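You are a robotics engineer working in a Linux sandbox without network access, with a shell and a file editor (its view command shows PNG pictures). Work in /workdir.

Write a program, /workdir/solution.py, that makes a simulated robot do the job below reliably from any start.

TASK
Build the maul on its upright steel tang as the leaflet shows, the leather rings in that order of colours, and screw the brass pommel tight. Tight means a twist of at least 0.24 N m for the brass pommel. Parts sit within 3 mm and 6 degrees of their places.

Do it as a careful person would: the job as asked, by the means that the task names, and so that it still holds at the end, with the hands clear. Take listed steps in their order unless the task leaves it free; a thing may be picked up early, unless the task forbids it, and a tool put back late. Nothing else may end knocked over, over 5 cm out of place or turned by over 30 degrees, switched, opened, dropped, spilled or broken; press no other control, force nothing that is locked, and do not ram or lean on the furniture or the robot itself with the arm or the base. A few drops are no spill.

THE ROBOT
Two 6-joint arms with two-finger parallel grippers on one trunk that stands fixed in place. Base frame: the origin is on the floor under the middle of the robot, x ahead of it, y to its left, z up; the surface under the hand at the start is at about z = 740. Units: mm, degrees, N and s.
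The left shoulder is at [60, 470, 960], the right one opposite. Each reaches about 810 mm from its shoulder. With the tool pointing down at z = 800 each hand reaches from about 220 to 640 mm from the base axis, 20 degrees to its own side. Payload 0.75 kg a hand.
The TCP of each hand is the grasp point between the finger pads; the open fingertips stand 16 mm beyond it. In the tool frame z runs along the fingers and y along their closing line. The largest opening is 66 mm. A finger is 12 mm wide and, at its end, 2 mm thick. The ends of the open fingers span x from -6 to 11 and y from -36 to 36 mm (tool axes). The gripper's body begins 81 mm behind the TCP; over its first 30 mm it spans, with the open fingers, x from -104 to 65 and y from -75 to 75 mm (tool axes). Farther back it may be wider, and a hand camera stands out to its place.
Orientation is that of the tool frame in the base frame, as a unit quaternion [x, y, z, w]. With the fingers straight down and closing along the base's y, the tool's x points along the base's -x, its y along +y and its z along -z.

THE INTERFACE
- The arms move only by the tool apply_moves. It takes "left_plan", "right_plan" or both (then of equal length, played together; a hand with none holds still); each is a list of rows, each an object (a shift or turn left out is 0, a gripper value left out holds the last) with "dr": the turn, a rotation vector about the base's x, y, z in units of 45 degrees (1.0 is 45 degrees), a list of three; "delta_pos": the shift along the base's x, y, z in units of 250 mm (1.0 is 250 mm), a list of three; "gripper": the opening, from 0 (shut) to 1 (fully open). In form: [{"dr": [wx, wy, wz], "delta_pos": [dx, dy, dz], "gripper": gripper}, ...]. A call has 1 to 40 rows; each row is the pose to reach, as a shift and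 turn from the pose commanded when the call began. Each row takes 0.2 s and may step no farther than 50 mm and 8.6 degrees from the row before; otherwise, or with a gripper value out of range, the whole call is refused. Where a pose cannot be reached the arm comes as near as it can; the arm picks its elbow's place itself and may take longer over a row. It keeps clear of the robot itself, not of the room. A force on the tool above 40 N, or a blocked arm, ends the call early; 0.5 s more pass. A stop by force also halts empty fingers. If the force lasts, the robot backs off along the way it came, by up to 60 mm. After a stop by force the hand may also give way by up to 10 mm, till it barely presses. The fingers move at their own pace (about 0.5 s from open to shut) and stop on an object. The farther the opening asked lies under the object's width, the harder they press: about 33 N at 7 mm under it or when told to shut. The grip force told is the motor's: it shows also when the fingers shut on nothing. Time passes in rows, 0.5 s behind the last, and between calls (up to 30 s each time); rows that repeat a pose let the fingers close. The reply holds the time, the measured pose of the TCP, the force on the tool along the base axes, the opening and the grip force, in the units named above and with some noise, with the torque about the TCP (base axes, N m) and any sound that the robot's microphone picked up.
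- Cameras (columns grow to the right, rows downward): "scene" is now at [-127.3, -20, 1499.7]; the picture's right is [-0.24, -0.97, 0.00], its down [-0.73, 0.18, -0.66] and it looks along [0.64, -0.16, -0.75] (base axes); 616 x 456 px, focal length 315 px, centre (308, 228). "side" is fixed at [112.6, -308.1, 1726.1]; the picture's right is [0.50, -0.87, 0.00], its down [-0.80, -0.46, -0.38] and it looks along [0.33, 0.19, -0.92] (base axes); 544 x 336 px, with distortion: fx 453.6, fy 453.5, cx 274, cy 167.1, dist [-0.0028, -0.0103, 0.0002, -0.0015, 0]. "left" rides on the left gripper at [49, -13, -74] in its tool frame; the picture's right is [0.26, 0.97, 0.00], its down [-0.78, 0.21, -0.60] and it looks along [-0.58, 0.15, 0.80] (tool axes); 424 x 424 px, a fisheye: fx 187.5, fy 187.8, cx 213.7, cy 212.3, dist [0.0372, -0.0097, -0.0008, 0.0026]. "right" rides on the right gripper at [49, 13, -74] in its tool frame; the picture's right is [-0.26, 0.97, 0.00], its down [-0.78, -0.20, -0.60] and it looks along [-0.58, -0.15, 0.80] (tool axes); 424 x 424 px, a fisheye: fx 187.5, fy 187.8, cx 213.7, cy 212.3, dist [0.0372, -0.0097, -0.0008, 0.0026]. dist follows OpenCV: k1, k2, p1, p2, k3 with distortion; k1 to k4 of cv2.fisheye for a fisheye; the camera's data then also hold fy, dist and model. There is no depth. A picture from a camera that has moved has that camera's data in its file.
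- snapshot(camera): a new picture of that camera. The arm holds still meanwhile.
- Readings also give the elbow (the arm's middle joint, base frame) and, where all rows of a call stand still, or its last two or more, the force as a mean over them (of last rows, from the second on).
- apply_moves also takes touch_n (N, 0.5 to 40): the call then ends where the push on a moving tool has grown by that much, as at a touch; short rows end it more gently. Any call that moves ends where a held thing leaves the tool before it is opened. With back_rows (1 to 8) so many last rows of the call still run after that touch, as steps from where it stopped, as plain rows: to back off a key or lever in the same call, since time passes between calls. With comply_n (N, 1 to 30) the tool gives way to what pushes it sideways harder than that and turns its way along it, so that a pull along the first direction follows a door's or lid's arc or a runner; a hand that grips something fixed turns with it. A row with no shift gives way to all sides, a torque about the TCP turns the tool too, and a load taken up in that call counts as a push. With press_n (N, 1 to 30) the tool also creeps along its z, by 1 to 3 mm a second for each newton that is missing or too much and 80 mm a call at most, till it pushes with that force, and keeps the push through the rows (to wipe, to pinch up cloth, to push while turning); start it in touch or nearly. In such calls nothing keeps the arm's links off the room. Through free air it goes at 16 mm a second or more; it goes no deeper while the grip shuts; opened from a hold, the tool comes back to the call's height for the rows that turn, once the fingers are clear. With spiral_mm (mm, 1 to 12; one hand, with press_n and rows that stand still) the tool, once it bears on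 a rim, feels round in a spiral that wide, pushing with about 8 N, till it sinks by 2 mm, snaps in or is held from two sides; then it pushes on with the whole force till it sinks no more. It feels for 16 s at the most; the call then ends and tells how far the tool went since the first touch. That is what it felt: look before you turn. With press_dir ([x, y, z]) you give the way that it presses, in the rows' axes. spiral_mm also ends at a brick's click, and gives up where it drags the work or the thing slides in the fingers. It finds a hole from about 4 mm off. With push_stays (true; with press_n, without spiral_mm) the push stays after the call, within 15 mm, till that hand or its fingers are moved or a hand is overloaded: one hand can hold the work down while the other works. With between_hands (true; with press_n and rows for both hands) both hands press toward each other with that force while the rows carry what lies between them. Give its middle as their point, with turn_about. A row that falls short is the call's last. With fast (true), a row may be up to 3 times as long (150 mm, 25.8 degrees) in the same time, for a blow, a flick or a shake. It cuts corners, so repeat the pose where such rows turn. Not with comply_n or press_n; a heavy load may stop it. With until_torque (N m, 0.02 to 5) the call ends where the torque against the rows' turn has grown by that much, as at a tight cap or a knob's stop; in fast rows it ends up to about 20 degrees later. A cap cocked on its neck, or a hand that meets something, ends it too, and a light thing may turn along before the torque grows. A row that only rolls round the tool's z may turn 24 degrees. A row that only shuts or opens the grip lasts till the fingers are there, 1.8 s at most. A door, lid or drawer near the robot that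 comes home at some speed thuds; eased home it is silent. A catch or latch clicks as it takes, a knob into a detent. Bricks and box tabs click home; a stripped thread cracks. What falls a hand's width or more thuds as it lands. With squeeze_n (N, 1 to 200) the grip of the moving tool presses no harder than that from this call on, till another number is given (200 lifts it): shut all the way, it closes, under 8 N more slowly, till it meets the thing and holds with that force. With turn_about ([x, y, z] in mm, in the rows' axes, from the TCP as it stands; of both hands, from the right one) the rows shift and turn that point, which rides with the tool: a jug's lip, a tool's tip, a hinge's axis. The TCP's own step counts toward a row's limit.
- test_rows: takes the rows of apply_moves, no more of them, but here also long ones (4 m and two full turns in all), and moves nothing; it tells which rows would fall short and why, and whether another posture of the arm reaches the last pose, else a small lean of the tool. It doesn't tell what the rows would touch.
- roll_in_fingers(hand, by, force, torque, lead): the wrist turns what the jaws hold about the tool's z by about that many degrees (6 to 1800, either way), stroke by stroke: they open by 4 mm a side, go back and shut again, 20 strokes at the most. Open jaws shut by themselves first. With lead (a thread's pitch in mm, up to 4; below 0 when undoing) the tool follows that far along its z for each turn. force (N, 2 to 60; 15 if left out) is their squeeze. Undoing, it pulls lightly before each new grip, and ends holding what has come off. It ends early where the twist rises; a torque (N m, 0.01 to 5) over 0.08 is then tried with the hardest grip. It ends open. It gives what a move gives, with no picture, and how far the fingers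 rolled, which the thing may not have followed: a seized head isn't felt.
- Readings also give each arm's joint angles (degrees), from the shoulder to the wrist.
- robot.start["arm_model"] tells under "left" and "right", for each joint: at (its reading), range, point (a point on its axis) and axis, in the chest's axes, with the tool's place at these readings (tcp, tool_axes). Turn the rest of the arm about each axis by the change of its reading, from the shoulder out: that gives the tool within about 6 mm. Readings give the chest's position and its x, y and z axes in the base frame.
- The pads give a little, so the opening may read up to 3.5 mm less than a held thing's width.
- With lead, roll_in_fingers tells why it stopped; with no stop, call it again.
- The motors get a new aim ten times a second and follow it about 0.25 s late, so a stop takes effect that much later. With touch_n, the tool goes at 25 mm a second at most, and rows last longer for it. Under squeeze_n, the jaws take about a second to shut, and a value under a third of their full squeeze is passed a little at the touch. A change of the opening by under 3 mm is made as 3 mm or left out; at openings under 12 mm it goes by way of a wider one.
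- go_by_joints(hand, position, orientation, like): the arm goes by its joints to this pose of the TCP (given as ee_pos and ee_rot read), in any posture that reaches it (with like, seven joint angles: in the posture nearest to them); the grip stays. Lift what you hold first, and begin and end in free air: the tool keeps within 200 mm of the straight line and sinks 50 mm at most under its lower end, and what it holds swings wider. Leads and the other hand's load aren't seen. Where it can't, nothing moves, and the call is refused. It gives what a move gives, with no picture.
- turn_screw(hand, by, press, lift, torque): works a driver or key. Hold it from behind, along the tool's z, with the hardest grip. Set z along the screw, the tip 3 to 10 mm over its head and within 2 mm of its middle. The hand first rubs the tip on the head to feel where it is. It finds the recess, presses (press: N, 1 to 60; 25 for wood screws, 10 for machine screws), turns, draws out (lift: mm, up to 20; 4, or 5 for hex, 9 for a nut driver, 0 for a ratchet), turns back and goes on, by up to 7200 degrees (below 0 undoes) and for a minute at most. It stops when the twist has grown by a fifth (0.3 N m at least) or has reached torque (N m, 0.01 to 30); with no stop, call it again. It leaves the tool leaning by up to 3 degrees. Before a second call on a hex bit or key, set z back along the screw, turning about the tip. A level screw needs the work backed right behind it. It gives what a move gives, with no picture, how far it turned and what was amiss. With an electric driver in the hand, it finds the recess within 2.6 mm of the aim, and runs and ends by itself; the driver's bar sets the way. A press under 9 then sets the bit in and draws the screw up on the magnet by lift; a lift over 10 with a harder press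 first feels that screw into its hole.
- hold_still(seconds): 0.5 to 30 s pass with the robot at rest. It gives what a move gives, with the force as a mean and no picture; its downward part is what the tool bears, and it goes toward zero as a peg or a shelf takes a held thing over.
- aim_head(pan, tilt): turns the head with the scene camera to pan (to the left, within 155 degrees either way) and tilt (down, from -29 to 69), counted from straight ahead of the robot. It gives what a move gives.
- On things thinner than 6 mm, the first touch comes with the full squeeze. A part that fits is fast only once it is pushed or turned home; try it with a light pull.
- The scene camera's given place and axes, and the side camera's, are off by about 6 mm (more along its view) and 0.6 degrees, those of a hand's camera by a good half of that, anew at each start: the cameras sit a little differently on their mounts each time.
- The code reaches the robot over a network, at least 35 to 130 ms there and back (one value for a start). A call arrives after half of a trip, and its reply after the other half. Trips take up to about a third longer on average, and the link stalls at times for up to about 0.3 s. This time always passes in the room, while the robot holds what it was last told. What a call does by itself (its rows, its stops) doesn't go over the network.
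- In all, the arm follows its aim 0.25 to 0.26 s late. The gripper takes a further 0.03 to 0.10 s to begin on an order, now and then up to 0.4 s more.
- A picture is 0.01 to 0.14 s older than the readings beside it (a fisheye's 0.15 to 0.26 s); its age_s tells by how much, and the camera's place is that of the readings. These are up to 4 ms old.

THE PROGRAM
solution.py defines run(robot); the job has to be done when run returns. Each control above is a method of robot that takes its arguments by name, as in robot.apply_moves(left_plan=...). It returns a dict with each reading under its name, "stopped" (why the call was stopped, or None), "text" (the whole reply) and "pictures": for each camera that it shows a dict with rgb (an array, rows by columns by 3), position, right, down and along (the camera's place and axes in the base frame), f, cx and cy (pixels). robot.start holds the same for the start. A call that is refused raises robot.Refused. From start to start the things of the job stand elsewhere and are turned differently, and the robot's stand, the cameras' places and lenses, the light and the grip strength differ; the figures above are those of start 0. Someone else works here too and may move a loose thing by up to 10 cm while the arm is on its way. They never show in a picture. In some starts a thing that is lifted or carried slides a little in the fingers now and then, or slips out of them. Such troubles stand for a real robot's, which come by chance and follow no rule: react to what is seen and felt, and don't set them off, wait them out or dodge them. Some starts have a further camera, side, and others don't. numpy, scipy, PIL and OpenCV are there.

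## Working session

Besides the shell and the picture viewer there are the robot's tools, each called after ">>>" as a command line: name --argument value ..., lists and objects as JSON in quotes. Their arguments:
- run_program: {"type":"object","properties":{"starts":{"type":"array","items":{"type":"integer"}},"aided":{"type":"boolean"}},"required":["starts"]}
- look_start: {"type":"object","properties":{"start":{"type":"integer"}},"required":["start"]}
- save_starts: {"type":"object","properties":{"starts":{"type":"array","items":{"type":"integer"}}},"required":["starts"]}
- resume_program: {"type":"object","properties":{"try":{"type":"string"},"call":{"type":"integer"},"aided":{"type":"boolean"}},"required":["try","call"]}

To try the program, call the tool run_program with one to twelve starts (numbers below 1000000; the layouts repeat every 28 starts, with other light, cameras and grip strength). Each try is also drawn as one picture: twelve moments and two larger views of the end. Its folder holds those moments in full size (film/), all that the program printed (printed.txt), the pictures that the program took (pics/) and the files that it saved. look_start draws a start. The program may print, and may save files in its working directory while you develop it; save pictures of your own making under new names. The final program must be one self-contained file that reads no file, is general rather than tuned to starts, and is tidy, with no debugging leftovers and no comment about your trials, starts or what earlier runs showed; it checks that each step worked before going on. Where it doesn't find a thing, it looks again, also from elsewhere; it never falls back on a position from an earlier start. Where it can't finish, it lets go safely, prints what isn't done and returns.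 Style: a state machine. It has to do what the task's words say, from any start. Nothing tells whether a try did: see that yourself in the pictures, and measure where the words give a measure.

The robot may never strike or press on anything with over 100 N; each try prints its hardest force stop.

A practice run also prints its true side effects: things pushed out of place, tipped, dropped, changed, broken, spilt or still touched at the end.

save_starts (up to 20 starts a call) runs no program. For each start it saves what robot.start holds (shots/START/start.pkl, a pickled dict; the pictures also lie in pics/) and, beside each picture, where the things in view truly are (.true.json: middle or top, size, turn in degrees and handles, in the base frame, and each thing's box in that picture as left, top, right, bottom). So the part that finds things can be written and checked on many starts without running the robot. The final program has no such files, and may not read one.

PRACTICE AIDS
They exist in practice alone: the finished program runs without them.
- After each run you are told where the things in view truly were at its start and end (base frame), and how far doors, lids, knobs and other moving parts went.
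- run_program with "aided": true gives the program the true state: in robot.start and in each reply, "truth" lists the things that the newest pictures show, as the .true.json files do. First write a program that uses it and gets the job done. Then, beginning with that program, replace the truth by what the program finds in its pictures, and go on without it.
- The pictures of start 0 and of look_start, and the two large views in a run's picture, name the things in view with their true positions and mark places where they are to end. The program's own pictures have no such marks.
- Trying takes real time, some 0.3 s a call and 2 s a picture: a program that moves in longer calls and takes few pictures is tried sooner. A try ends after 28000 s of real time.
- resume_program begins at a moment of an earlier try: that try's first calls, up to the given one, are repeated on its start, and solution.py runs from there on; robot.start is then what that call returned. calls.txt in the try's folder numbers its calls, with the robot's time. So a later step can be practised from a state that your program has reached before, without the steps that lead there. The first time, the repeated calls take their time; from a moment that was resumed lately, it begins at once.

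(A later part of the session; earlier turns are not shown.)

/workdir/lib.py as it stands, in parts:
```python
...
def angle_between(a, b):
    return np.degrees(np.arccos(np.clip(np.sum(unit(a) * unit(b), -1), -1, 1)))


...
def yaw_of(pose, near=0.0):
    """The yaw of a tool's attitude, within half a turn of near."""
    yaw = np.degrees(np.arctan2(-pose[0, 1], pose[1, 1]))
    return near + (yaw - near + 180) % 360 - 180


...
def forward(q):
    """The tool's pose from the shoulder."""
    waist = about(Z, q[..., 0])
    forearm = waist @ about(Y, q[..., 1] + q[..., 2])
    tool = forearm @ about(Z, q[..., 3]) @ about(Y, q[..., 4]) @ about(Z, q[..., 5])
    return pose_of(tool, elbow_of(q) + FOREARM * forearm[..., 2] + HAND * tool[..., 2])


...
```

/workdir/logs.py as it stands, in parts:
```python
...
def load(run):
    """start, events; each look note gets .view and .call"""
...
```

```bash
cd /workdir; for s in 31 34 35 40 43 44; do echo == $s; awk '/^tighten/{f=1} f' runs/014_start$s/trace.txt | grep -E 'stroke|stacked|>>' | sed -e 's/     stroke True//' -e 's/(array(//' | cut -c1-150; done
```

```text
== 31
 yaw 85 off [-0.2  0.   0.1  0.3  0.5 -0.9] [11.4  5.  -3.3] [-0.06, 0.17, 0.18] w 33.70 [[  0.,   0., 952.]), 0, -136.0)]
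 yaw 73 off [ 0.1 -0.4  0.2 -0.   0.4 -0.8] [ 8.9  4.4 -3.4] [-0.1, 0.14, 0.17] w 33.70 [[ -1.,   0., 952.]), 0, -148.0)]
 yaw 61 off [-0.2 -0.2  0.1  0.   1.  -0.8] [ 8.3  4.6 -3.7] [0.11, 0.08, 0.1] w 33.70 [[ -1.,   0., 952.]), 0, -160.0)]
 yaw 85 off [-0.3  0.4  0.3  1.3  1.5 -3.9] [10.6  4.5 -2.9] [-0.06, 0.1, 0.2] w 33.50 [[  1.,   1., 952.]), 0, -170.0)]
 yaw 74 off [-0.4  0.3  0.4  1.   1.4 -3.9] [ 9.9  4.7 -4.4] [0.01, -0.02, 0.12] w 33.50 [[  0.,   0., 952.]), 0, 179.0)]
 yaw 62 off [-0.1  0.2  0.2  1.   1.1 -4.1] [ 8.3  4.3 -4.4] [-0.03, 0.23, 0.16] w 33.50 [[  0.,   0., 952.]), 0, 167.0)]
 yaw 85 off [-0.3 -0.3 -0.1 -1.2 -1.8  0.8] [11.   4.5 -0.4] [0.04, -0.09, 0.11] w 33.70 [[ -2.,  -1., 952.]), 1, 158.0)]
 yaw 73 off [-0.3 -0.2 -0.3 -1.9 -1.5  0.6] [9.2 5.2 0.1] [-0.01, 0.05, 0.13] w 33.70 [[ -2.,  -1., 952.]), 1, 146.0)]
 yaw 61 off [-0.2 -0.2  0.2 -2.1 -2.2  0.6] [ 7.8  3.8 -0.7] [-0.02, 0.03, 0.14] w 33.50 [[ -2.,  -2., 952.]), 1, 134.0)]
 yaw 86 off [ 0.2 -0.   0.3  1.9  2.   2.8] [10.2  3.7 -0.4] [-0.06, 0.26, 0.13] w 34.20 [[  1.,   3., 952.]), 1, 124.0)]
 yaw 74 off [ 0.4 -0.2  0.2  2.3  3.3  2.4] [ 7.8  3.6 -1.5] [0.0, 0.25, 0.14] w 34.20 [[  2.,   4., 952.]), 1, 112.0)]
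 yaw 62 off [ 0.1 -0.2  0.4  3.   3.   2.7] [ 6.8  3.4 -2.5] [0.04, 0.11, 0.1] w 34.10 [[  3.,   3., 952.]), 1, 101.0)]
 yaw 85 off [ 0.2 -0.   0.5  1.1  1.1  1. ] [4.7 0.9 0.1] [-0.07, 0.07, 0.05] w 34.30 [[  0.,   3., 951.]), 1, 90.0)]
 yaw 74 off [0.4 0.1 0.5 2.2 2.  1. ] [ 7.9  2.7 -0.4] [-0.09, 0.18, 0.24] w 34.30 [[  2.,   3., 952.]), 1, 79.0)]
 yaw 62 off [0.5 0.  0.3 2.7 2.2 1.1] [7.9 2.6 0.3] [-0.16, 0.04, 0.1] w 34.30 [[  3.,   3., 952.]), 1, 67.0)]
 yaw 85 off [ 0.2  0.2  0.3  1.9  2.7 -2.2] [10.7  4.7  0.8] [-0.15, 0.16, 0.16] w 34.40 [[  1.,   4., 952.]), 1, 56.0)]
 yaw 74 off [ 0.5  0.2  0.5  3.3  4.  -1.8] [10.4  3.6  0.2] [-0.09, 0.07, 0.13] w 34.40 [[  3.,   5., 952.]), 2, 45.0)]
 yaw 62 off [ 0.5  0.1  0.6  4.6  4.4 -1.8] [ 7.7  2.8 -1. ] [-0.05, 0.08, 0.11] w 34.40 [[  4.,   5., 952.]), 2, 33.0)]
 yaw 86 off [ 0.2  0.6  0.5  1.2  1.  -1.8] [ 9.6  3.3 -0.2] [0.0, 0.12, 0.12] w 34.30 [[  0.,   2., 951.]), 1, 22.0)]
 yaw 74 off [ 0.3  0.6  0.4  1.9  1.7 -1.8] [7.4 2.1 0.2] [-0.1, 0.08, 0.15] w 34.30 [[  1.,   3., 951.]), 1, 11.0)]
 yaw 62 off [ 0.3  0.3  0.3  2.2  3.1 -1.4] [ 7.6  3.  -0.7] [0.13, 0.02, 0.13] w 34.20 [[  2.,   4., 951.]), 1, -1.0)]
 yaw 85 off [-0.3 -0.3  0.3 -1.1 -0.7 -2.7] [10.7  5.   0. ] [0.06, 0.16, 0.11] w 33.90 [[ -2.,   1., 951.]), 1, -13.0)]
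 yaw 74 off [-0.5 -0.4  0.7 -1.8 -0.3 -2.5] [10.1  4.8 -0.1] [0.03, 0.05, 0.15] w 33.80 [[ -2.,   1., 951.]), 1, -25.0)]
 yaw 62 off [-0.5 -0.2  0.6 -1.9 -0.5 -2.7] [ 8.6  4.3 -0.1] [-0.06, 0.08, 0.16] w 33.80 [[ -2.,   0., 951.]), 1, -36.0)]
 yaw 85 off [ 0.1  0.1  0.  -0.1 -0.3 -0.4] [10.6  4.1 -0.6] [-0.06, 0.14, 0.16] w 33.40 [[ -1.,   0., 951.]), 0, -48.0)]
 yaw 73 off [-0.   0.1  0.4 -0.2  0.4 -0.4] [10.5  3.6 -2. ] [0.05, 0.08, 0.16] w 33.40 [[ -1.,   1., 951.]), 0, -60.0)]
 yaw 61 off [ 0.1  0.   0.2 -0.5 -0.2 -0.4] [ 8.8  3.9 -0.6] [0.03, 0.16, 0.25] w 33.40 [[ -1.,   0., 951.]), 0, -71.0)]
 yaw 84 off [ 0.1  0.3 -0.   0.9 -0.2 -0.6] [10.1  2.7 -0.1] [0.0, 0.13, 0.3] w 33.50 [[  0.,   1., 951.]), 0, -80.0)]
 yaw 85 off [0.3 0.1 0.2 2.9 1.3 1.5] [10.   3.1  1.6] [-0.15, 0.19, 0.11] w 33.50 [[  2.,   4., 951.]), 1, -81.0)]
 yaw 86 off [ 0.  -0.1  0.6  0.8  0.6 -0.4] [7.  1.3 0.3] [0.06, -0.03, 0.29] w 34.30 [[  0.,   1., 951.]), 0, -90.0)]
 yaw 86 off [-0.5 -0.5  0.7 -1.4  1.  -2.1] [11.6  4.1 -0.9] [0.05, -0.09, 0.46] w 34.10 [[ -2.,   1., 951.]), 1, -100.0)]
 yaw 86 off [ 0.5 -0.9  0.4 -1.   0.6  9.5] [11.4  3.9  1.2] [-0.05, 0.02, 0.56] w 33.50 [[ -2.,  -1., 951.]), 0, -107.0)]
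 yaw 86 off [-0.3 -0.4  0.7  0.9  0.1  1.1] [10.   3.4  0.3] [-0.2, 0.15, 0.56] w 33.50 [[  0.,   3., 951.]), 1, -107.0)]
   stacked pommel [  0.4  -0.3 950.9] 0 s0.89 err [ 0.4 -0.3 -0.1] tilt 0
== 34
 yaw 89 off [0.2 0.4 0.1 0.  0.6 0.6] [ 9.5  4.4 -0.2] [0.01, 0.06, 0.13] w 34.20 [[  0.,   0., 952.]), 0, -145.0)]
 yaw 76 off [ 0.   0.3 -0.6 -0.3  0.5  0.9] [ 8.7  4.4 -1.5] [0.13, 0.1, 0.08] w 34.20 [[  0.,   0., 952.]), 0, -157.0)]
 yaw 64 off [ 0.1  0.3 -0.5 -0.4  0.5  0.7] [ 8.1  4.1 -0.8] [0.14, 0.16, 0.1] w 34.20 [[  0.,   0., 952.]), 0, -169.0)]
 yaw 88 off [ 0.2  0.2 -0.3 -0.4  0.1  1.8] [10.2  5.2 -0.1] [0.08, 0.11, 0.12] w 34.40 [[  0.,   0., 952.]), 0, 178.0)]
 yaw 76 off [ 0.2  0.2 -0.3 -0.2  0.5  2. ] [7.4 3.8 0.6] [0.11, 0.24, 0.13] w 34.40 [[  0.,   0., 952.]), 0, 166.0)]
 yaw 63 off [ 0.3 -0.1 -0.4 -0.6  0.5  1.9] [4.8 2.4 0.4] [0.18, 0.1, 0.08] w 34.40 [[  0.,   0., 952.]), 0, 154.0)]
 yaw 89 off [0.2 0.4 0.3 0.7 1.2 0.9] [9.4 3.  0.4] [-0.11, 0.19, 0.16] w 34.10 [[  1.,   1., 952.]), 1, 142.0)]
 yaw 77 off [0.2 0.3 0.4 1.5 2.1 1.2] [9.1 3.2 0.8] [0.05, 0.15, 0.07] w 34.10 [[  2.,   2., 952.]), 1, 130.0)]
 yaw 65 off [0.4 0.2 0.2 1.8 1.2 0.9] [ 6.8  3.9 -1.2] [-0.04, 0.14, 0.15] w 34.10 [[  2.,   1., 952.]), 1, 118.0)]
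 yaw 89 off [ 0.1 -0.3  0.1 -1.1  0.1  3.1] [10.9  5.8  1.6] [0.02, -0.15, 0.12] w 33.50 [[ -1.,  -1., 952.]), 0, 106.0)]
 yaw 77 off [ 0.3 -0.4  0.1 -1.1 -0.8  3.4] [8.8 4.8 1.2] [-0.07, 0.01, 0.12] w 33.50 [[ -1.,  -2., 952.]), 1, 94.0)]
 yaw 65 off [ 0.3 -0.1 -0.4 -0.9 -1.6  3.7] [7.9 4.  1.3] [-0.07, 0.09, 0.09] w 33.50 [[ -1.,  -2., 952.]), 1, 81.0)]
 yaw 89 off [-0.5  0.4  0.4 -0.1 -0.2 -3.1] [11.   4.5  0.1] [-0.13, 0.12, 0.17] w 33.70 [[  0.,   0., 951.]), 0, 71.0)]
 yaw 78 off [-0.1  0.3  0.6 -0.5  0.2 -3.1] [8.6 3.8 0.4] [-0.08, 0.14, 0.16] w 33.50 [[  0.,   0., 951.]), 0, 60.0)]
 yaw 66 off [-0.1  0.5  0.2  0.1  0.4 -3. ] [7.9 4.1 0.4] [-0.17, 0.27, 0.08] w 33.50 [[  0.,   0., 951.]), 0, 50.0)]
 yaw 89 off [ 0.3 -0.2 -0.1 -0.4  0.3  1. ] [9.3 3.8 1.1] [-0.04, 0.18, 0.12] w 34.00 [[  0.,   0., 951.]), 0, 38.0)]
 yaw 77 off [ 0.1 -0.1  0.2  0.1  0.4  1.2] [7.9 4.4 0.2] [0.05, 0.02, 0.12] w 34.00 [[  0.,   0., 951.]), 0, 27.0)]
 yaw 65 off [ 0.1 -0.1  0.1  0.   0.5  1.1] [6.7 4.  0. ] [0.0, 0.02, 0.07] w 33.90 [[  0.,   0., 951.]), 0, 15.0)]
 yaw 89 off [0.2 0.  0.1 0.9 0.9 1.7] [9.2 3.7 0.9] [-0.18, 0.13, 0.15] w 34.30 [[  1.,   1., 951.]), 0, 3.0)]
 yaw 77 off [0.2 0.4 0.4 2.5 2.6 1.9] [8.3 3.2 0. ] [0.1, 0.02, 0.13] w 34.30 [[  2.,   3., 952.]), 1, -8.0)]
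 yaw 66 off [0.4 0.1 0.2 2.9 2.9 2.3] [ 8.5  3.2 -0.5] [0.05, 0.09, 0.14] w 34.30 [[  3.,   2., 951.]), 1, -20.0)]
 yaw 88 off [ 0.2  0.  -0.3 -0.3  0.1  1.5] [10.1  4.9  0.4] [-0.19, -0.09, 0.13] w 34.40 [[  0.,   0., 951.]), 0, -32.0)]
 yaw 76 off [ 0.  -0.  -0.3 -0.5  0.   1.7] [10.1  4.3  0. ] [-0.01, 0.02, 0.11] w 34.40 [[  0.,  -1., 951.]), 0, -44.0)]
 yaw 64 off [ 0.2 -0.  -0.5 -0.5 -0.7  1.8] [ 8.2  4.5 -0.4] [0.08, -0.06, 0.1] w 34.40 [[ -1.,  -1., 951.]), 0, -57.0)]
 yaw 87 off [ 0.1  0.7 -0.7 -0.5 -0.6 -0.3] [ 9.9  3.2 -0.1] [-0.09, 0.1, 0.14] w 34.10 [[  0.,   0., 951.]), 0, -69.0)]
 yaw 75 off [ 0.   0.5 -0.7 -0.7 -0.7 -0. ] [ 9.   3.3 -0.9] [0.12, 0.12, 0.14] w 34.10 [[  0.,   0., 951.]), 0, -82.0)]
 yaw 62 off [ 0.2  0.4 -0.5 -0.8 -0.5 -0.2] [ 7.5  4.1 -0.8] [-0.14, 0.09, 0.07] w 34.10 [[  0.,   0., 951.]), 0, -95.0)]
 yaw 88 off [-0.1  0.6 -0.3 -0.2  0.1  0.4] [8.9 3.  1.3] [-0.13, 0.32, 0.17] w 33.50 [[  0.,   1., 951.]), 0, -107.0)]
 yaw 75 off [ 0.1  0.6 -0.3  0.5  1.   0.6] [ 7.1  2.8 -0.3] [0.09, 0.22, 0.17] w 33.50 [[  1.,   1., 951.]), 0, -120.0)]
 yaw 63 off [ 0.4  0.4 -0.3  0.9  1.3  0.7] [ 7.8  3.  -1.4] [0.04, 0.1, 0.12] w 33.50 [[  1.,   1., 951.]), 1, -132.0)]
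 yaw 88 off [0.3 0.3 0.1 0.4 1.9 1.4] [8.8 4.  1.5] [-0.16, 0.1, 0.2] w 33.50 [[  1.,   1., 951.]), 0, -138.0)]
 yaw 88 off [ 0.2 -0.2 -0.1 -0.4 -0.   2.3] [9.3 3.1 2.9] [-0.05, 0.18, 0.25] w 34.50 [[  0.,   0., 951.]), 0, -150.0)]
 yaw 89 off [ 0.2 -0.3  0.1 -0.3 -0.2  1.5] [8.8 3.4 1.1] [-0.06, 0.04, 0.31] w 33.80 [[  0.,   0., 951.]), 0, -162.0)]
 yaw 89 off [0.5 0.  0.5 0.5 2.2 2.7] [8.2 1.5 1.9] [-0.18, 0.08, 0.39] w 33.50 [[  1.,   1., 951.]), 0, -166.0)]
 yaw 89 off [ 0.3 -0.3  0.6 -0.4  3.   0.6] [9.8 3.5 0.5] [-0.12, 0.1, 0.37] w 33.50 [[  0.,   0., 951.]), 0, -167.0)]
   stacked pommel [  0.3  -0.2 950.8] 0 s0.92 err [ 0.3 -0.2 -0.2] tilt 0
== 35
 yaw 67 off [ 0.4 -0.2 -0.1 -0.7 -0.7  1.9] [10.8  6.1  0. ] [-0.05, -0.13, 0.16] w 34.40 [[ -1.,  -1., 952.]), 0, 45.0)]
 yaw 55 off [ 0.2 -0.4 -0.1 -1.4 -0.7  1.9] [ 9.   3.6 -0.3] [-0.04, 0.08, 0.13] w 34.10 [[ -2.,  -1., 952.]), 1, 33.0)]
 yaw 43 off [ 0.1 -0.2 -0.1 -0.7 -0.8  2.1] [ 8.3  3.  -0.3] [-0.1, 0.08, 0.09] w 34.10 [[ -2.,  -1., 952.]), 1, 21.0)]
 yaw 68 off [ 0.3  0.  -0.2  0.2 -0.6  2. ] [12.3  5.  -1.4] [-0.21, -0.28, 0.05] w 34.40 [[  0.,   0., 952.]), 0, 9.0)]
 yaw 56 off [ 0.2 -0.1  0.3  0.2 -0.2  2. ] [ 8.8  4.1 -1.5] [-0.07, 0.09, 0.13] w 34.40 [[  0.,   0., 952.]), 0, -2.0)]
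 yaw 44 off [ 0.2 -0.1  0.2  0.8  0.6  2.1] [ 7.7  3.2 -1.2] [-0.09, 0.07, 0.08] w 34.40 [[  0.,   0., 952.]), 0, -14.0)]
 yaw 67 off [ 0.   0.1 -0.2 -0.5  0.1 -2. ] [11.1  5.1 -0.8] [0.17, 0.21, 0.14] w 34.40 [[ -1.,   1., 952.]), 0, -26.0)]
 yaw 55 off [ 0.   0.1 -0.1 -0.9 -0.8 -2.3] [ 8.4  4.4 -0.4] [-0.03, 0.25, 0.08] w 34.40 [[ -1.,   0., 952.]), 0, -38.0)]
 yaw 43 off [ 0.  -0.1  0.3 -1.4 -0.8 -2.2] [9.4 3.8 0.1] [0.13, 0.07, 0.12] w 34.40 [[ -1.,   0., 952.]), 0, -50.0)]
 yaw 68 off [ 0.4 -0.   0.2  1.   1.   2.3] [10.9  3.7 -0.7] [-0.04, 0.15, 0.12] w 33.80 [[  0.,   0., 951.]), 0, -62.0)]
 yaw 56 off [ 0.4 -0.3  0.4  1.2  1.   2.4] [ 8.2  3.9 -0.1] [-0.02, 0.07, 0.16] w 33.80 [[  0.,   0., 951.]), 0, -74.0)]
 yaw 44 off [ 0.4 -0.5 -0.   1.7  1.7  2.2] [ 7.3  2.7 -2.7] [0.01, 0.08, 0.12] w 33.80 [[  1.,   1., 951.]), 0, -87.0)]
 yaw 68 off [ 0.3  0.2 -0.   2.1  1.2  2.1] [10.4  4.2 -1.1] [-0.03, 0.12, 0.14] w 33.50 [[  1.,   2., 951.]), 1, -98.0)]
 yaw 56 off [ 0.4 -0.   0.1  2.2  1.2  2. ] [ 7.1  4.3 -1.9] [0.06, 0.06, 0.14] w 33.50 [[  2.,   1., 951.]), 1, -110.0)]
 yaw 44 off [ 0.3 -0.1  0.1  1.9  0.7  2.2] [ 8.   3.7 -2. ] [-0.17, 0.06, 0.11] w 33.50 [[  2.,   1., 951.]), 1, -122.0)]
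 yaw 68 off [ 0.  -0.   0.2  1.6  1.5  1.7] [11.   4.  -0.9] [-0.13, -0.01, 0.09] w 34.10 [[  1.,   2., 951.]), 1, -133.0)]
 yaw 56 off [ 0.3 -0.1  0.1  2.7  2.3  1.9] [ 8.8  3.3 -1.6] [-0.01, 0.1, 0.15] w 34.10 [[  2.,   2., 951.]), 1, -145.0)]
 yaw 44 off [ 0.2 -0.3 -0.   1.8  1.6  1.7] [ 7.8  3.4 -2.6] [-0.13, -0.09, 0.01] w 34.10 [[  2.,   2., 951.]), 1, -156.0)]
 yaw 68 off [0.3 0.3 0.2 2.1 0.7 0.3] [9.2 3.9 0.6] [-0.03, 0.08, 0.18] w 34.10 [[  2.,   2., 951.]), 1, -166.0)]
 yaw 56 off [0.4 0.1 0.3 2.5 0.9 0.5] [7.7 3.5 0.1] [0.01, 0.07, 0.14] w 34.10 [[  3.,   2., 951.]), 1, -178.0)]
 yaw 44 off [0.3 0.  0.1 2.7 1.3 0.6] [ 7.2  4.4 -0.1] [0.02, -0.01, 0.09] w 34.10 [[  3.,   2., 951.]), 1, 171.0)]
 yaw 67 off [ 0.5  0.1 -0.   1.6  1.   1.7] [9.5 4.5 0.9] [-0.08, 0.13, 0.14] w 34.40 [[  1.,   1., 951.]), 0, 158.0)]
 yaw 55 off [ 0.6 -0.3 -0.   2.1  1.4  1.8] [7.6 2.5 0.8] [-0.05, 0.1, 0.15] w 34.40 [[  2.,   2., 951.]), 1, 146.0)]
 yaw 43 off [ 0.5 -0.2 -0.1  2.7  1.5  1.8] [ 6.7  2.5 -0.5] [-0.01, -0.15, 0.09] w 34.40 [[  2.,   1., 951.]), 1, 134.0)]
 yaw 68 off [ 0.1  0.4  0.1  2.1  0.9 -0.1] [10.5  4.1  0.5] [-0.15, 0.18, 0.19] w 34.10 [[  2.,   2., 951.]), 1, 122.0)]
 yaw 56 off [ 0.2  0.4  0.4  3.1  1.1 -0.3] [ 7.6  3.2 -1.6] [0.05, -0.14, 0.26] w 34.10 [[  3.,   2., 951.]), 1, 111.0)]
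 yaw 68 off [0.3 0.2 0.3 1.9 0.9 1.1] [9.8 4.9 0.3] [0.01, -0.08, 0.3] w 34.40 [[  1.,   1., 951.]), 0, 100.0)]
 yaw 67 off [ 0.3  0.2 -0.2  1.1 -0.3  0.6] [11.4  5.5 -1.5] [-0.14, -0.26, 0.4] w 33.80 [[  1.,   0., 951.]), 0, 88.0)]
 yaw 68 off [0.3 0.  0.3 1.7 2.1 0.9] [12.7  5.8 -2.2] [-0.1, -0.18, 0.47] w 33.50 [[  0.,   0., 951.]), 0, 84.0)]
 yaw 68 off [ 0.3  0.1 -0.2  0.3  0.6  1.7] [13.   6.7  0.4] [-0.01, -0.15, 0.46] w 33.50 [[ -1.,  -1., 951.]), 0, 84.0)]
   stacked pommel [  0.8  -0.3 951.2] 0 s0.85 err [ 0.8 -0.3  0.2] tilt 0
== 40
 yaw 87 off [0.2 0.1 0.3 0.4 0.9 0.3] [8.8 3.3 3.1] [-0.12, 0.23, 0.13] w 33.90 [[  1.,   2., 952.]), 1, -21.0)]
 yaw 75 off [ 0.  -0.2  0.2  0.3  2.1  0.5] [7.6 2.1 2.4] [0.03, 0.29, 0.15] w 33.90 [[  1.,   3., 952.]), 1, -33.0)]
 yaw 63 off [ 0.1 -0.1  0.   1.4  1.2  0.3] [7.2 2.7 2.5] [-0.01, 0.22, 0.06] w 33.90 [[  2.,   2., 952.]), 1, -44.0)]
 yaw 87 off [0.1 0.1 0.7 1.3 1.9 0.4] [9.7 3.3 3.8] [-0.12, 0.29, 0.14] w 34.20 [[  1.,   3., 952.]), 1, -56.0)]
 yaw 76 off [ 0.5 -0.1  0.6  1.7  2.3  0.5] [6.4 2.3 2.6] [0.0, 0.26, 0.13] w 34.20 [[  2.,   3., 952.]), 1, -67.0)]
 yaw 64 off [ 0.4 -0.3  0.5  2.5  2.8  0.4] [6.7 2.1 1. ] [-0.01, 0.24, 0.14] w 34.20 [[  3.,   4., 952.]), 1, -78.0)]
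 yaw 87 off [0.5 0.1 0.1 0.5 0.1 2. ] [9.1 3.5 3. ] [-0.13, 0.06, 0.1] w 34.70 [[  1.,   1., 952.]), 0, -89.0)]
 yaw 75 off [ 0.3 -0.1  0.1  0.6  0.5  1.8] [7.1 2.9 2.8] [-0.1, 0.15, 0.17] w 34.40 [[  1.,   1., 952.]), 0, -101.0)]
 yaw 63 off [ 0.3 -0.2  0.1  0.8  1.1  2. ] [7.6 3.5 2.6] [0.12, 0.12, 0.08] w 34.40 [[  1.,   1., 952.]), 1, -113.0)]
 yaw 86 off [-0.2 -0.4  0.2 -0.6  0.1 -0.8] [11.3  4.4  0.4] [0.0, 0.02, 0.16] w 34.70 [[  0.,   1., 952.]), 0, -125.0)]
 yaw 75 off [-0.2 -0.3  0.1 -0.5 -0.1 -0.7] [9.2 3.6 0.3] [-0.07, 0.0, 0.11] w 34.70 [[  0.,   0., 951.]), 0, -137.0)]
 yaw 63 off [-0.1 -0.2  0.4 -0.3 -0.7 -0.5] [ 8.8  4.4 -0.2] [0.03, -0.15, 0.12] w 34.70 [[  0.,   0., 951.]), 0, -148.0)]
 yaw 87 off [ 0.1  0.   0.7 -0.   0.   1. ] [10.4  3.8  0.8] [-0.11, 0.15, 0.15] w 34.20 [[  0.,   1., 951.]), 0, -160.0)]
 yaw 75 off [ 0.1 -0.1  0.4 -0.   1.1  1.2] [ 5.9  2.2 -0.3] [-0.01, 0.03, 0.09] w 34.20 [[  1.,   2., 951.]), 1, -171.0)]
 yaw 64 off [ 0.  -0.1  0.4  0.6  1.3  1.2] [ 8.   3.5 -1. ] [0.07, 0.09, 0.11] w 34.20 [[  1.,   2., 952.]), 1, 177.0)]
 yaw 87 off [ 0.1 -0.2  0.2  0.   1.2 -0.2] [ 9.8  3.3 -1.6] [-0.06, 0.15, 0.02] w 33.90 [[  1.,   2., 951.]), 0, 165.0)]
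 yaw 75 off [ 0.1 -0.   0.3  1.2  1.4 -0. ] [ 9.4  3.3 -0.1] [0.05, 0.12, 0.13] w 33.90 [[  2.,   2., 951.]), 1, 153.0)]
 yaw 63 off [ 0.1 -0.2  0.3  1.4  1.7 -0. ] [ 8.   3.2 -1.3] [-0.02, 0.16, 0.13] w 33.90 [[  2.,   2., 951.]), 1, 141.0)]
 yaw 87 off [-0.2 -0.3  0.4  0.   1.4  2.2] [ 4.8  2.1 -0.2] [-0.08, 0.0, 0.05] w 33.90 [[  0.,   2., 951.]), 0, 131.0)]
 yaw 75 off [0.2 0.1 0.3 1.6 1.4 2.5] [8.  3.  0.4] [-0.05, 0.18, 0.14] w 33.60 [[  2.,   2., 951.]), 1, 119.0)]
 yaw 64 off [ 0.2 -0.   0.3  1.7  1.4  2.4] [ 7.6  3.1 -0.2] [-0.01, 0.15, 0.1] w 33.60 [[  2.,   2., 951.]), 1, 107.0)]
 yaw 87 off [-0.2  0.   0.  -0.1  0.2  1.4] [10.8  4.6  1.2] [-0.09, 0.12, 0.17] w 34.20 [[  1.,   1., 951.]), 0, 96.0)]
 yaw 75 off [-0.1  0.  -0.  -0.3  0.2  1.5] [ 8.5  3.7 -0.1] [0.06, 0.09, 0.13] w 34.20 [[  0.,   1., 951.]), 0, 84.0)]
 yaw 62 off [ 0.   0.  -0.2 -0.5 -0.3  1.4] [ 8.1  4.4 -1.4] [0.06, 0.14, 0.13] w 34.20 [[  0.,   0., 951.]), 0, 72.0)]
 yaw 87 off [-0.4  0.2  0.1 -0.3 -0.2 -1.1] [11.2  4.6  0.6] [0.01, 0.05, 0.12] w 34.40 [[  0.,   0., 951.]), 0, 61.0)]
 yaw 75 off [ 0.1  0.2  0.  -0.5 -0.2 -1.2] [9.2 3.9 0.6] [-0.06, 0.11, 0.13] w 34.40 [[  0.,   0., 951.]), 0, 49.0)]
 yaw 63 off [ 0.1  0.1  0.1 -0.7 -0.3 -1.2] [8.5 4.2 0.7] [0.01, 0.13, 0.12] w 34.40 [[  0.,   0., 951.]), 0, 38.0)]
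 yaw 86 off [0.  0.1 0.3 0.5 0.1 1.1] [9.2 3.  1.7] [-0.23, 0.15, 0.18] w 34.70 [[  1.,   1., 951.]), 0, 26.0)]
 yaw 74 off [-0.  -0.1 -0.  -0.1 -0.   1.2] [6.8 3.8 0.9] [-0.11, 0.12, 0.14] w 34.70 [[  1.,   1., 951.]), 0, 14.0)]
 yaw 63 off [-0.  -0.1  0.4  0.   0.4  1. ] [ 7.3  3.1 -0.7] [-0.01, 0.24, 0.2] w 34.70 [[  1.,   1., 951.]), 0, 2.0)]
 yaw 87 off [-0.3 -0.7  0.3 -0.2  0.9  2.4] [9.4 4.5 0.8] [-0.17, 0.27, 0.36] w 34.40 [[  0.,   2., 951.]), 0, -9.0)]
 yaw 87 off [-0.2 -0.5  0.4 -1.5  0.6 -1.4] [11.8  4.6 -0.7] [-0.1, 0.07, 0.34] w 33.60 [[ -1.,   0., 951.]), 0, -18.0)]
 yaw 87 off [ 0.3 -0.8  0.3 -2.2  2.2  1.6] [12.1  5.8  2.2] [-0.12, 0.01, 0.28] w 33.60 [[ -2.,  -1., 951.]), 1, -18.0)]
 yaw 86 off [ 0.2 -0.7  0.4 -0.7  2.2  1.8] [11.   4.9  2.1] [-0.11, 0.2, 0.27] w 33.60 [[  0.,   0., 951.]), 0, -18.0)]
 yaw 87 off [-0.  -0.7  0.7 -0.9  2.7  1.2] [12.   4.8  1.2] [-0.03, 0.13, 0.26] w 33.60 [[ -1.,   0., 951.]), 0, -19.0)]
 yaw 87 off [-0.  -1.1  0.5 -3.   1.6  2.3] [13.1  5.1 -0.5] [-0.06, -0.02, 0.3] w 33.60 [[ -3.,  -2., 951.]), 1, -19.0)]
 yaw 86 off [ 0.  -0.5 -0.1 -1.4 -0.7  5.3] [11.7  4.1  0.7] [-0.03, 0.08, 0.19] w 33.60 [[ -1.,   0., 951.]), 0, -19.0)]
 yaw 87 off [-0.2 -1.   0.3 -1.9  2.   0.9] [12.   5.9 -1.8] [-0.11, 0.16, 0.25] w 33.60 [[ -2.,  -1., 951.]), 1, -19.0)]
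 yaw 87 off [-0.1 -0.8  0.3 -0.4 -2.4  2.3] [10.8  4.3  0.2] [-0.22, 0.18, 0.27] w 33.60 [[  0.,   2., 951.]), 0, -19.0)]
 yaw 87 off [-0.2 -0.7  0.5 -2.7  1.3  0.8] [13.3  7.  -1.7] [-0.07, -0.06, 0.22] w 33.60 [[ -2.,  -1., 951.]), 1, -19.0)]
 yaw 86 off [-0.3 -0.9  0.3 -2.4  1.9  0.8] [13.7  6.6 -3. ] [0.11, 0.07, 0.17] w 33.60 [[ -2.,  -1., 951.]), 1, -19.0)]
 yaw 87 off [ 0.  -0.5  0.4 -3.8  1.4  0.4] [13.2  6.5 -0.8] [-0.06, -0.15, 0.21] w 33.60 [[ -4.,  -2., 951.]), 1, -20.0)]
 yaw 87 off [ 0.2 -0.6  0.4 -1.5  2.1  0.4] [12.7  6.  -0.7] [-0.03, 0.02, 0.21] w 33.60 [[ -1.,  -1., 951.]), 1, -20.0)]
 yaw 87 off [ 0.1 -0.6  0.4 -2.5  1.   0.6] [11.8  7.2 -0.5] [-0.02, -0.06, 0.15] w 33.90 [[ -2.,  -2., 951.]), 1, -20.0)]
 yaw 87 off [-0.2 -0.8  0.8 -1.5  3.1  2.1] [12.5  5.7 -0.3] [-0.06, -0.02, 0.26] w 33.60 [[ -1.,  -1., 951.]), 0, -20.0)]
 yaw 87 off [-0.1 -0.7  0.5 -2.3  1.4  1.9] [12.1  4.9 -0.7] [0.01, -0.01, 0.18] w 33.90 [[ -2.,  -1., 951.]), 1, -20.0)]
 yaw 87 off [ 0.1 -1.   0.5 -0.8  2.8  1.8] [11.8  6.5  0.1] [-0.1, 0.06, 0.17] w 33.60 [[  0.,  -1., 951.]), 0, -21.0)]
 yaw 87 off [-0.1 -0.4  0.4 -0.6  1.7  0.8] [13.2  5.9 -1. ] [-0.05, 0.04, 0.15] w 33.90 [[  0.,   0., 951.]), 0, -21.0)]
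 yaw 76 off [ 0.1 -0.8  0.9 -1.6  2.4  1. ] [11.7  5.7 -0.5] [0.04, 0.01, 0.41] w 33.60 [[ -2.,  -1., 951.]), 1, -26.0)]
   stacked pommel [  0.6  -0.3 950.7] 0 s0.93 err [ 0.6 -0.3 -0.3] tilt 0
== 43
 yaw 88 off [-0.1  0.4  0.   2.3  1.1  1.5] [10.   3.4 -0.7] [-0.1, 0.05, 0.13] w 33.50 [[  2.,   1., 952.]), 1, 131.0)]
 yaw 76 off [0.2 0.4 0.2 3.7 2.1 1.6] [ 7.8  2.4 -1. ] [-0.15, 0.18, 0.16] w 33.50 [[  4.,   2., 952.]), 1, 119.0)]
 yaw 64 off [0.6 0.5 0.3 4.6 2.7 1.6] [ 6.5  3.  -1.7] [-0.04, 0.15, 0.14] w 33.50 [[  5.,   3., 952.]), 2, 108.0)]
 yaw 88 off [ 0.2 -0.1  0.1  0.1 -1.3  0.9] [11.   4.4  0.3] [-0.04, -0.18, 0.1] w 33.90 [[  0.,  -1., 952.]), 0, 96.0)]
 yaw 76 off [ 0.3  0.1 -0.3  0.1 -2.1  1. ] [ 7.6  3.1 -0.6] [-0.03, -0.13, 0.06] w 33.90 [[  0.,  -2., 952.]), 1, 84.0)]
 yaw 64 off [ 0.2 -0.  -0.3 -0.  -1.6  1.1] [8.7 3.7 0.9] [-0.18, -0.11, 0.09] w 33.90 [[  0.,  -1., 952.]), 0, 72.0)]
 yaw 88 off [-0.2 -0.1  0.2 -0.7  0.   1. ] [10.6  4.6 -2.8] [-0.1, 0.27, 0.16] w 34.30 [[  0.,   0., 952.]), 0, 60.0)]
 yaw 76 off [-0.  -0.1  0.2 -0.2  0.1  1. ] [ 9.7  5.3 -3.8] [-0.13, 0.12, 0.16] w 34.30 [[  0.,   0., 951.]), 0, 48.0)]
 yaw 65 off [ 0.1 -0.2  0.4  0.2  0.   1.1] [ 8.   3.3 -4.4] [-0.07, 0.12, 0.19] w 34.30 [[  0.,   0., 951.]), 0, 37.0)]
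 yaw 88 off [0.  0.  0.3 0.4 0.7 1.4] [11.   5.  -3.9] [-0.09, 0.14, 0.07] w 34.30 [[  1.,   0., 951.]), 0, 25.0)]
 yaw 77 off [0.1 0.1 0.4 1.7 1.6 1.7] [ 9.4  3.3 -3.5] [-0.08, 0.13, 0.18] w 34.30 [[  2.,   1., 952.]), 1, 14.0)]
 yaw 65 off [0.3 0.1 0.4 2.4 2.1 1.8] [ 7.9  3.9 -5.7] [0.0, 0.02, 0.11] w 34.30 [[  3.,   2., 952.]), 1, 2.0)]
 yaw 88 off [-0.1  0.2 -0.   0.7 -0.3  0.8] [11.4  5.5 -2.5] [-0.16, -0.03, 0.09] w 33.90 [[  1.,   0., 951.]), 0, -10.0)]
 yaw 77 off [-0.1 -0.1  0.5  0.7  1.   0.7] [ 9.3  2.8 -3.4] [-0.05, 0.09, 0.15] w 33.90 [[  1.,   1., 951.]), 0, -22.0)]
 yaw 65 off [-0.   0.3  0.5  1.6  1.   1.1] [ 7.2  4.2 -4.6] [0.03, -0.02, 0.14] w 33.90 [[  2.,   1., 951.]), 1, -33.0)]
 yaw 89 off [0.2 0.1 0.5 0.5 0.9 0.8] [10.3  4.3 -1.9] [-0.05, 0.27, 0.16] w 33.50 [[  1.,   1., 951.]), 0, -45.0)]
 yaw 77 off [0.2 0.3 0.4 1.  1.  1. ] [ 9.   3.8 -4.7] [-0.06, 0.09, 0.17] w 33.50 [[  1.,   1., 951.]), 0, -56.0)]
 yaw 65 off [0.3 0.4 0.3 2.3 1.4 0.9] [ 7.   2.7 -4.6] [-0.11, 0.16, 0.14] w 33.50 [[  3.,   1., 951.]), 1, -68.0)]
 yaw 89 off [-0.3  0.   0.3  0.4  0.6  1.1] [10.9  4.3 -3. ] [-0.09, 0.09, 0.16] w 33.50 [[  0.,   1., 951.]), 0, -79.0)]
 yaw 77 off [-0.2  0.   0.2  0.   0.6  1.3] [ 9.2  2.4 -3.5] [-0.1, 0.11, 0.14] w 33.50 [[  0.,   1., 951.]), 0, -91.0)]
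 yaw 65 off [ 0.3 -0.   0.2  0.6  0.6  1.1] [ 7.5  3.1 -4.1] [-0.04, 0.1, 0.13] w 33.50 [[  1.,   0., 951.]), 0, -102.0)]
 yaw 88 off [-0.2  0.   0.3  0.4  0.5  1.4] [10.9  4.7 -3. ] [-0.05, 0.02, 0.16] w 33.90 [[  1.,   0., 951.]), 0, -114.0)]
 yaw 76 off [0.2 0.1 0.2 1.1 1.2 1.3] [ 8.1  2.8 -3.6] [0.01, 0.09, 0.17] w 33.90 [[  1.,   1., 951.]), 0, -125.0)]
 yaw 64 off [0.2 0.1 0.2 1.8 1.4 1.6] [ 7.8  3.9 -5.6] [-0.03, 0.11, 0.14] w 33.90 [[  2.,   1., 951.]), 1, -137.0)]
 yaw 88 off [0.  0.  0.3 1.2 1.2 2.3] [11.2  3.8 -2. ] [0.02, 0.12, 0.15] w 34.30 [[  1.,   1., 951.]), 1, -148.0)]
 yaw 77 off [0.3 0.1 0.5 2.6 1.6 2.3] [ 8.8  3.9 -1.4] [-0.13, 0.14, 0.19] w 34.30 [[  3.,   2., 951.]), 1, -159.0)]
 yaw 66 off [0.6 0.1 0.6 3.7 1.9 2.2] [ 7.8  2.9 -4.1] [-0.08, 0.12, 0.14] w 34.30 [[  4.,   2., 951.]), 1, -170.0)]
 yaw 88 off [-0.3  0.2  0.1  0.1  1.4 -0.3] [10.8  2.9 -1.6] [-0.17, 0.2, 0.24] w 34.30 [[  0.,   2., 951.]), 0, 179.0)]
 yaw 89 off [-0.2 -0.3  0.6  0.2  0.5  0.7] [10.7  3.5 -4.1] [-0.04, 0.09, 0.34] w 33.50 [[  0.,   1., 951.]), 0, 167.0)]
 yaw 89 off [-0.3 -0.5  0.8  0.2  2.   2.2] [ 9.9  5.1 -2.2] [-0.1, 0.14, 0.39] w 33.50 [[  0.,   1., 951.]), 0, 164.0)]
 yaw 89 off [-0.3 -0.8  0.5 -1.3  2.2  1.9] [12.   4.6 -1.1] [-0.1, 0.08, 0.29] w 33.50 [[ -1.,  -1., 951.]), 0, 163.0)]
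 yaw 89 off [ 0.1 -0.1  1.1  0.8  3.5  0.8] [10.7  4.6 -3.4] [0.02, 0.1, 0.28] w 33.50 [[  1.,   0., 951.]), 0, 162.0)]
 yaw 89 off [-0.4 -0.5  0.4 -1.1  1.6  1.6] [12.2  4.5 -2.5] [-0.13, 0.07, 0.18] w 33.50 [[ -1.,  -1., 951.]), 0, 160.0)]
 yaw 88 off [-0.2 -0.4  0.2 -0.1  1.6  1.2] [12.9  5.7 -3.7] [-0.08, 0.04, 0.25] w 34.30 [[  0.,   0., 951.]), 0, 155.0)]
 yaw 89 off [-0.2 -0.3  0.8  0.4  1.3  1.5] [ 9.9  2.7 -2.6] [-0.07, 0.23, 0.48] w 34.30 [[  0.,   1., 951.]), 0, 145.0)]
   stacked pommel [  0.4  -0.1 950.7] 0 s0.85 err [ 0.4 -0.1 -0.3] tilt 0
== 44
 yaw -2 off [-0.8  0.6 -0.3 -6.6  4.2  1.9] [ 7.1 -9.7  0.4] [-0.23, -0.03, 0.09] w 34.20 [[ -7.,   4., 952.]), 2, -176.0)]
 yaw -14 off [-1.1  1.2  0.3 -9.8  7.5  2.4] [ 5.9 -8.4 -1. ] [0.08, -0.1, 0.12] w 34.20 [[-10.,   8., 953.]), 4, 173.0)]
 yaw -25 off [ -1.6   1.1   0.5 -10.1  11.1   2.5] [ 5.6 -5.6  1.3] [0.28, -0.04, 0.15] w 34.20 [[-10.,  11., 953.]), 4, 162.0)]
 yaw -3 off [-0.6  0.4 -0.5 -6.6  4.2  1.4] [  7.8 -11.5  -0.9] [-0.13, -0.03, 0.08] w 34.50 [[ -6.,   4., 952.]), 2, 149.0)]
 yaw -14 off [-1.2  1.1  0.2 -9.2  9.4  2.1] [ 5.9 -8.6 -1.2] [0.02, -0.18, 0.15] w 34.50 [[ -8.,   9., 953.]), 4, 137.0)]
 yaw -26 off [-1.5  1.5  0.6 -9.6 13.   2.3] [ 5.6 -5.4 -1.3] [0.14, -0.17, 0.14] w 34.50 [[ -9.,  13., 953.]), 4, 126.0)]
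 yaw -2 off [-0.5  0.4 -0.  -4.1  4.6  2.7] [  7.7 -10.5   0.1] [0.03, -0.08, 0.1] w 34.40 [[ -4.,   5., 952.]), 2, 112.0)]
 yaw -14 off [-1.2  0.8  0.2 -6.3  8.8  3.2] [ 5.3 -7.1  0.2] [0.14, -0.15, 0.09] w 34.40 [[ -6.,   9., 952.]), 3, 100.0)]
 yaw -25 off [-1.7  1.1  0.9 -7.6 11.2  3.3] [ 5.3 -6.4  0.1] [0.27, -0.07, 0.15] w 34.40 [[ -7.,  11., 953.]), 4, 88.0)]
 yaw -2 off [-0.9  0.4  0.2 -4.8  5.3  1.1] [  7.8 -10.3  -1.4] [-0.07, -0.01, 0.14] w 33.80 [[ -5.,   5., 952.]), 2, 76.0)]
 yaw -13 off [-1.2  1.1  0.4 -6.4  9.4  1.8] [ 6.3 -8.  -0.6] [0.15, -0.2, 0.12] w 33.80 [[ -7.,  10., 952.]), 3, 64.0)]
 yaw -24 off [-1.1  1.3  0.7 -6.9 11.3  1.9] [ 5.6 -6.7 -0.8] [0.31, -0.12, 0.1] w 33.60 [[ -7.,  12., 952.]), 4, 52.0)]
 yaw -3 off [-0.9  0.3 -0.5 -6.3  4.1  2.2] [  7.4 -10.1   0.4] [-0.05, 0.01, 0.13] w 34.00 [[ -6.,   4., 952.]), 2, 36.0)]
 yaw -15 off [-1.1  1.1  0.  -9.   7.   2.4] [ 6.5 -7.7  0.7] [0.18, 0.02, 0.11] w 34.00 [[ -9.,   7., 952.]), 3, 25.0)]
 yaw -26 off [-1.7  1.3  0.5 -9.4 11.1  2.7] [ 6.  -6.5 -0.2] [0.25, -0.02, 0.1] w 33.90 [[ -9.,  11., 952.]), 4, 15.0)]
 yaw -2 off [-0.7  0.3  0.2 -4.6  3.6  2. ] [ 7.8 -9.6 -0.3] [-0.03, -0.15, 0.1] w 34.40 [[ -5.,   4., 952.]), 2, 1.0)]
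 yaw -14 off [-1.1  0.8  0.3 -7.3  6.5  2.3] [ 7.  -8.5 -1.1] [0.11, -0.13, 0.09] w 34.40 [[ -7.,   7., 952.]), 3, -10.0)]
 yaw -25 off [-1.6  1.2  0.7 -8.1 10.   3. ] [ 5.3 -5.7 -0.5] [0.22, -0.04, 0.08] w 34.40 [[ -8.,  10., 952.]), 4, -21.0)]
 yaw -2 off [-0.6  0.3  0.2 -4.8  3.4  0.7] [  8.1 -10.5  -0.9] [-0.09, -0.03, 0.12] w 34.50 [[ -4.,   3., 952.]), 1, -32.0)]
 yaw -14 off [-1.1  0.7  0.2 -7.   7.   1.2] [ 6.  -7.1  0. ] [0.16, 0.01, 0.14] w 34.50 [[ -6.,   7., 952.]), 3, -44.0)]
 yaw -25 off [-1.7  1.1  0.9 -7.  10.4  1.5] [ 5.1 -5.2 -1.4] [-0.02, -0.2, 0.08] w 34.50 [[ -6.,  10., 952.]), 3, -55.0)]
 yaw -2 off [-0.5  0.5 -0.2 -5.7  4.4  1.9] [  8.  -11.1   0.3] [-0.05, -0.06, 0.09] w 34.40 [[ -7.,   4., 952.]), 2, -69.0)]
 yaw -14 off [-0.9  0.8  0.2 -8.9  8.3  2.4] [ 6.3 -7.7 -0.1] [0.08, -0.16, 0.12] w 34.20 [[-10.,   9., 952.]), 4, -81.0)]
 yaw -25 off [-1.6  1.2  0.6 -8.6 12.6  2.7] [ 6.5 -6.2  0.2] [0.28, -0.06, 0.14] w 34.20 [[ -9.,  13., 952.]), 5, -93.0)]
 yaw -2 off [-0.7  0.4 -0.1 -5.6  4.3  1.3] [  6.9 -11.    0. ] [-0.07, 0.0, 0.08] w 33.40 [[ -5.,   4., 951.]), 2, -107.0)]
 yaw -14 off [-1.1  1.2  0.3 -8.   8.6  1.8] [ 7.1 -8.5  0.1] [0.05, -0.21, 0.18] w 33.40 [[ -7.,   8., 952.]), 3, -119.0)]
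 yaw -25 off [-1.6  1.5  0.8 -8.9 12.3  2.1] [ 7.8 -7.5 -0.9] [0.11, -0.12, 0.26] w 33.40 [[ -8.,  12., 952.]), 4, -130.0)]
 yaw -2 off [-0.9  0.3  0.1 -5.6  3.9  1.3] [  7.6 -10.9   0.3] [-0.14, -0.07, 0.29] w 33.60 [[ -6.,   4., 951.]), 2, -138.0)]
 yaw -2 off [-0.9  0.6  0.5 -5.   4.   0.9] [  8.6 -11.6  -0.1] [-0.12, -0.03, 0.25] w 34.40 [[ -4.,   4., 951.]), 2, -146.0)]
 yaw -1 off [-1.   0.3  0.2 -4.   4.3  3.1] [  7.1 -11.1   0.5] [0.02, -0.06, 0.4] w 34.50 [[ -4.,   4., 951.]), 2, -154.0)]
 yaw -1 off [-1.3  0.2  0.8 -1.9  4.5  3. ] [  8.5 -11.    0.3] [0.12, -0.08, 0.51] w 33.80 [[ -3.,   4., 951.]), 1, -163.0)]
 yaw -1 off [-1.3  0.1  0.2 -3.5  3.1  2.8] [  8.8 -10.5   1. ] [0.08, 0.02, 0.53] w 33.80 [[ -2.,   3., 951.]), 1, -164.0)]
   stacked pommel [  0.1  -0.2 950.8] 0 s0.90 err [ 0.1 -0.2 -0.2] tilt 0
```

```bash
cd /workdir; export OMP_NUM_THREADS=1 OPENBLAS_NUM_THREADS=1; cat > /tmp/tt.py <<'E'
import sys,glob; sys.path.insert(0,'/workdir')
from logs import *
for d in sorted(glob.glob('/workdir/runs/%s_*'%sys.argv[1])):
    st,ev=load(d.split('/')[-1]); state=None; out=[]; ff=[]; drag=[]; stops=[]
    for t,n,k in ev:
        if t=='state': state=k['name']
        if t=='apply_moves':
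            r=k
            if k['stopped']: stops.append((n,k['stopped'][:200]))
        if t=='follow' and state in('tighten','run_down') and not k['free'] and r[k['side']+'_width']<40:
            s=k['side']; py=[x['yaw'] for x in r['truth'] if 'pommel' in x['name']]
            hy=yaw_of(forward(k['q'])); tq=r[s+'_wrist_torque'][2]; ff.append(r[s+'_finger_force']); tilt=angle_between(forward(k['q'])[:3,2],-Z)
            if state=='run_down': drag.append(tq)
            out.append((state,py[0] if py else np.nan,hy,r[s+'_width'],tq))
    if not out: continue
    dr=np.median(drag); print(d[-7:],s,'tilt %.0f force %.1f drag %.2f+-%.2f'%(tilt,np.median(ff),dr,np.std(drag)),stops)
    first=[i for i,o in enumerate(out) if o[0]=='tighten' and o[4]-dr>0.14][0]
    print('   ',' '.join('%d/%.1f/%.2f'%(o[1],o[3],o[4]-dr) for o in out[first-2:first+12]))
E
python /tmp/tt.py 014
```

```text
start31 right tilt 51 force 32.8 drag 0.15+-0.04 []
    -60/33.4/0.01 -71/33.4/0.10 -80/33.5/0.15 -81/33.5/-0.04 -90/34.3/0.14 -100/34.1/0.31 -107/33.5/0.41 -107/33.5/0.41
start34 right tilt 50 force 32.9 drag 0.05+-0.02 []
    -120/33.5/0.12 -132/33.5/0.07 -138/33.5/0.15 -150/34.5/0.20 -162/33.8/0.26 -166/33.5/0.34 -167/33.5/0.32
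start35 right tilt 62 force 33.0 drag 0.06+-0.03 []
    134/34.4/0.03 122/34.1/0.13 111/34.1/0.20 100/34.4/0.24 88/33.8/0.34 84/33.5/0.41 84/33.5/0.40
start40 right tilt 49 force 20.9 drag 0.06+-0.05 []
    14/34.7/0.08 2/34.7/0.14 -9/34.4/0.30 -18/33.6/0.28 -18/33.6/0.22 -18/33.6/0.21 -19/33.6/0.20 -19/33.6/0.24 -19/33.6/0.13 -19/33.6/0.19 -19/33.6/0.21 -19/33.6/0.16 -19/33.6/0.11 -20/33.6/0.15
start43 right tilt 54 force 32.8 drag 0.05+-0.04 []
    -159/34.3/0.14 -170/34.3/0.09 179/34.3/0.19 167/33.5/0.29 164/33.5/0.34 163/33.5/0.24 162/33.5/0.23 160/33.5/0.13 155/34.3/0.20 145/34.3/0.43
start44 left tilt 56 force 28.9 drag 0.09+-0.03 [(47, 'stopped in row 6 (left hand): the held thing left the tool; the commanded pose is now the measured one')]
    -107/33.4/-0.01 -119/33.4/0.09 -130/33.4/0.17 -138/33.6/0.20 -146/34.4/0.16 -154/34.5/0.31 -163/33.8/0.42 -164/33.8/0.44
start46 left tilt 51 force 24.0 drag 0.11+-0.03 []
    178/34.1/0.01 171/33.5/0.08 166/33.5/0.15 159/34.2/0.14 148/34.5/0.22 136/33.5/0.36 136/33.5/0.29 136/33.5/0.34
start48 right tilt 50 force 33.0 drag 0.07+-0.04 []
    120/33.8/0.07 109/33.8/0.10 104/33.4/0.17 92/34.4/0.20 81/34.0/0.34 75/33.4/0.41 74/33.4/0.27
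start49 right tilt 56 force 32.9 drag 0.09+-0.06 [(68, 'stopped in row 6 (right hand): the held thing left the tool; the commanded pose is now the measured one'), (418, 'stopped in row 26 (right hand): the torque grew by the amount asked; the commanded pose is now the measured one')]
    -159/33.6/0.03 -167/33.6/0.14 -178/33.4/0.20 170/33.8/0.17 165/33.4/0.36 164/33.4/0.06 163/33.6/0.23 164/33.6/0.21 163/33.4/0.20 163/33.6/0.14 163/33.4/0.08 163/33.4/0.19 163/33.6/0.16 163/33.6/0.06
start53 right tilt 51 force 28.8 drag 0.10+-0.05 []
    -138/34.1/0.08 -150/34.1/0.05 -161/34.1/0.15 -171/34.4/0.26 177/34.1/0.30 170/33.5/0.39
start54 right tilt 38 force 29.9 drag 0.13+-0.02 []
    -110/34.4/0.04 -122/34.4/0.10 -133/34.2/0.21 -143/33.5/0.28 -143/33.4/0.20 -144/33.4/0.24 -144/33.4/0.13 -145/33.7/0.09 -146/33.5/-0.02 -153/33.4/0.31 -157/34.4/0.30
```

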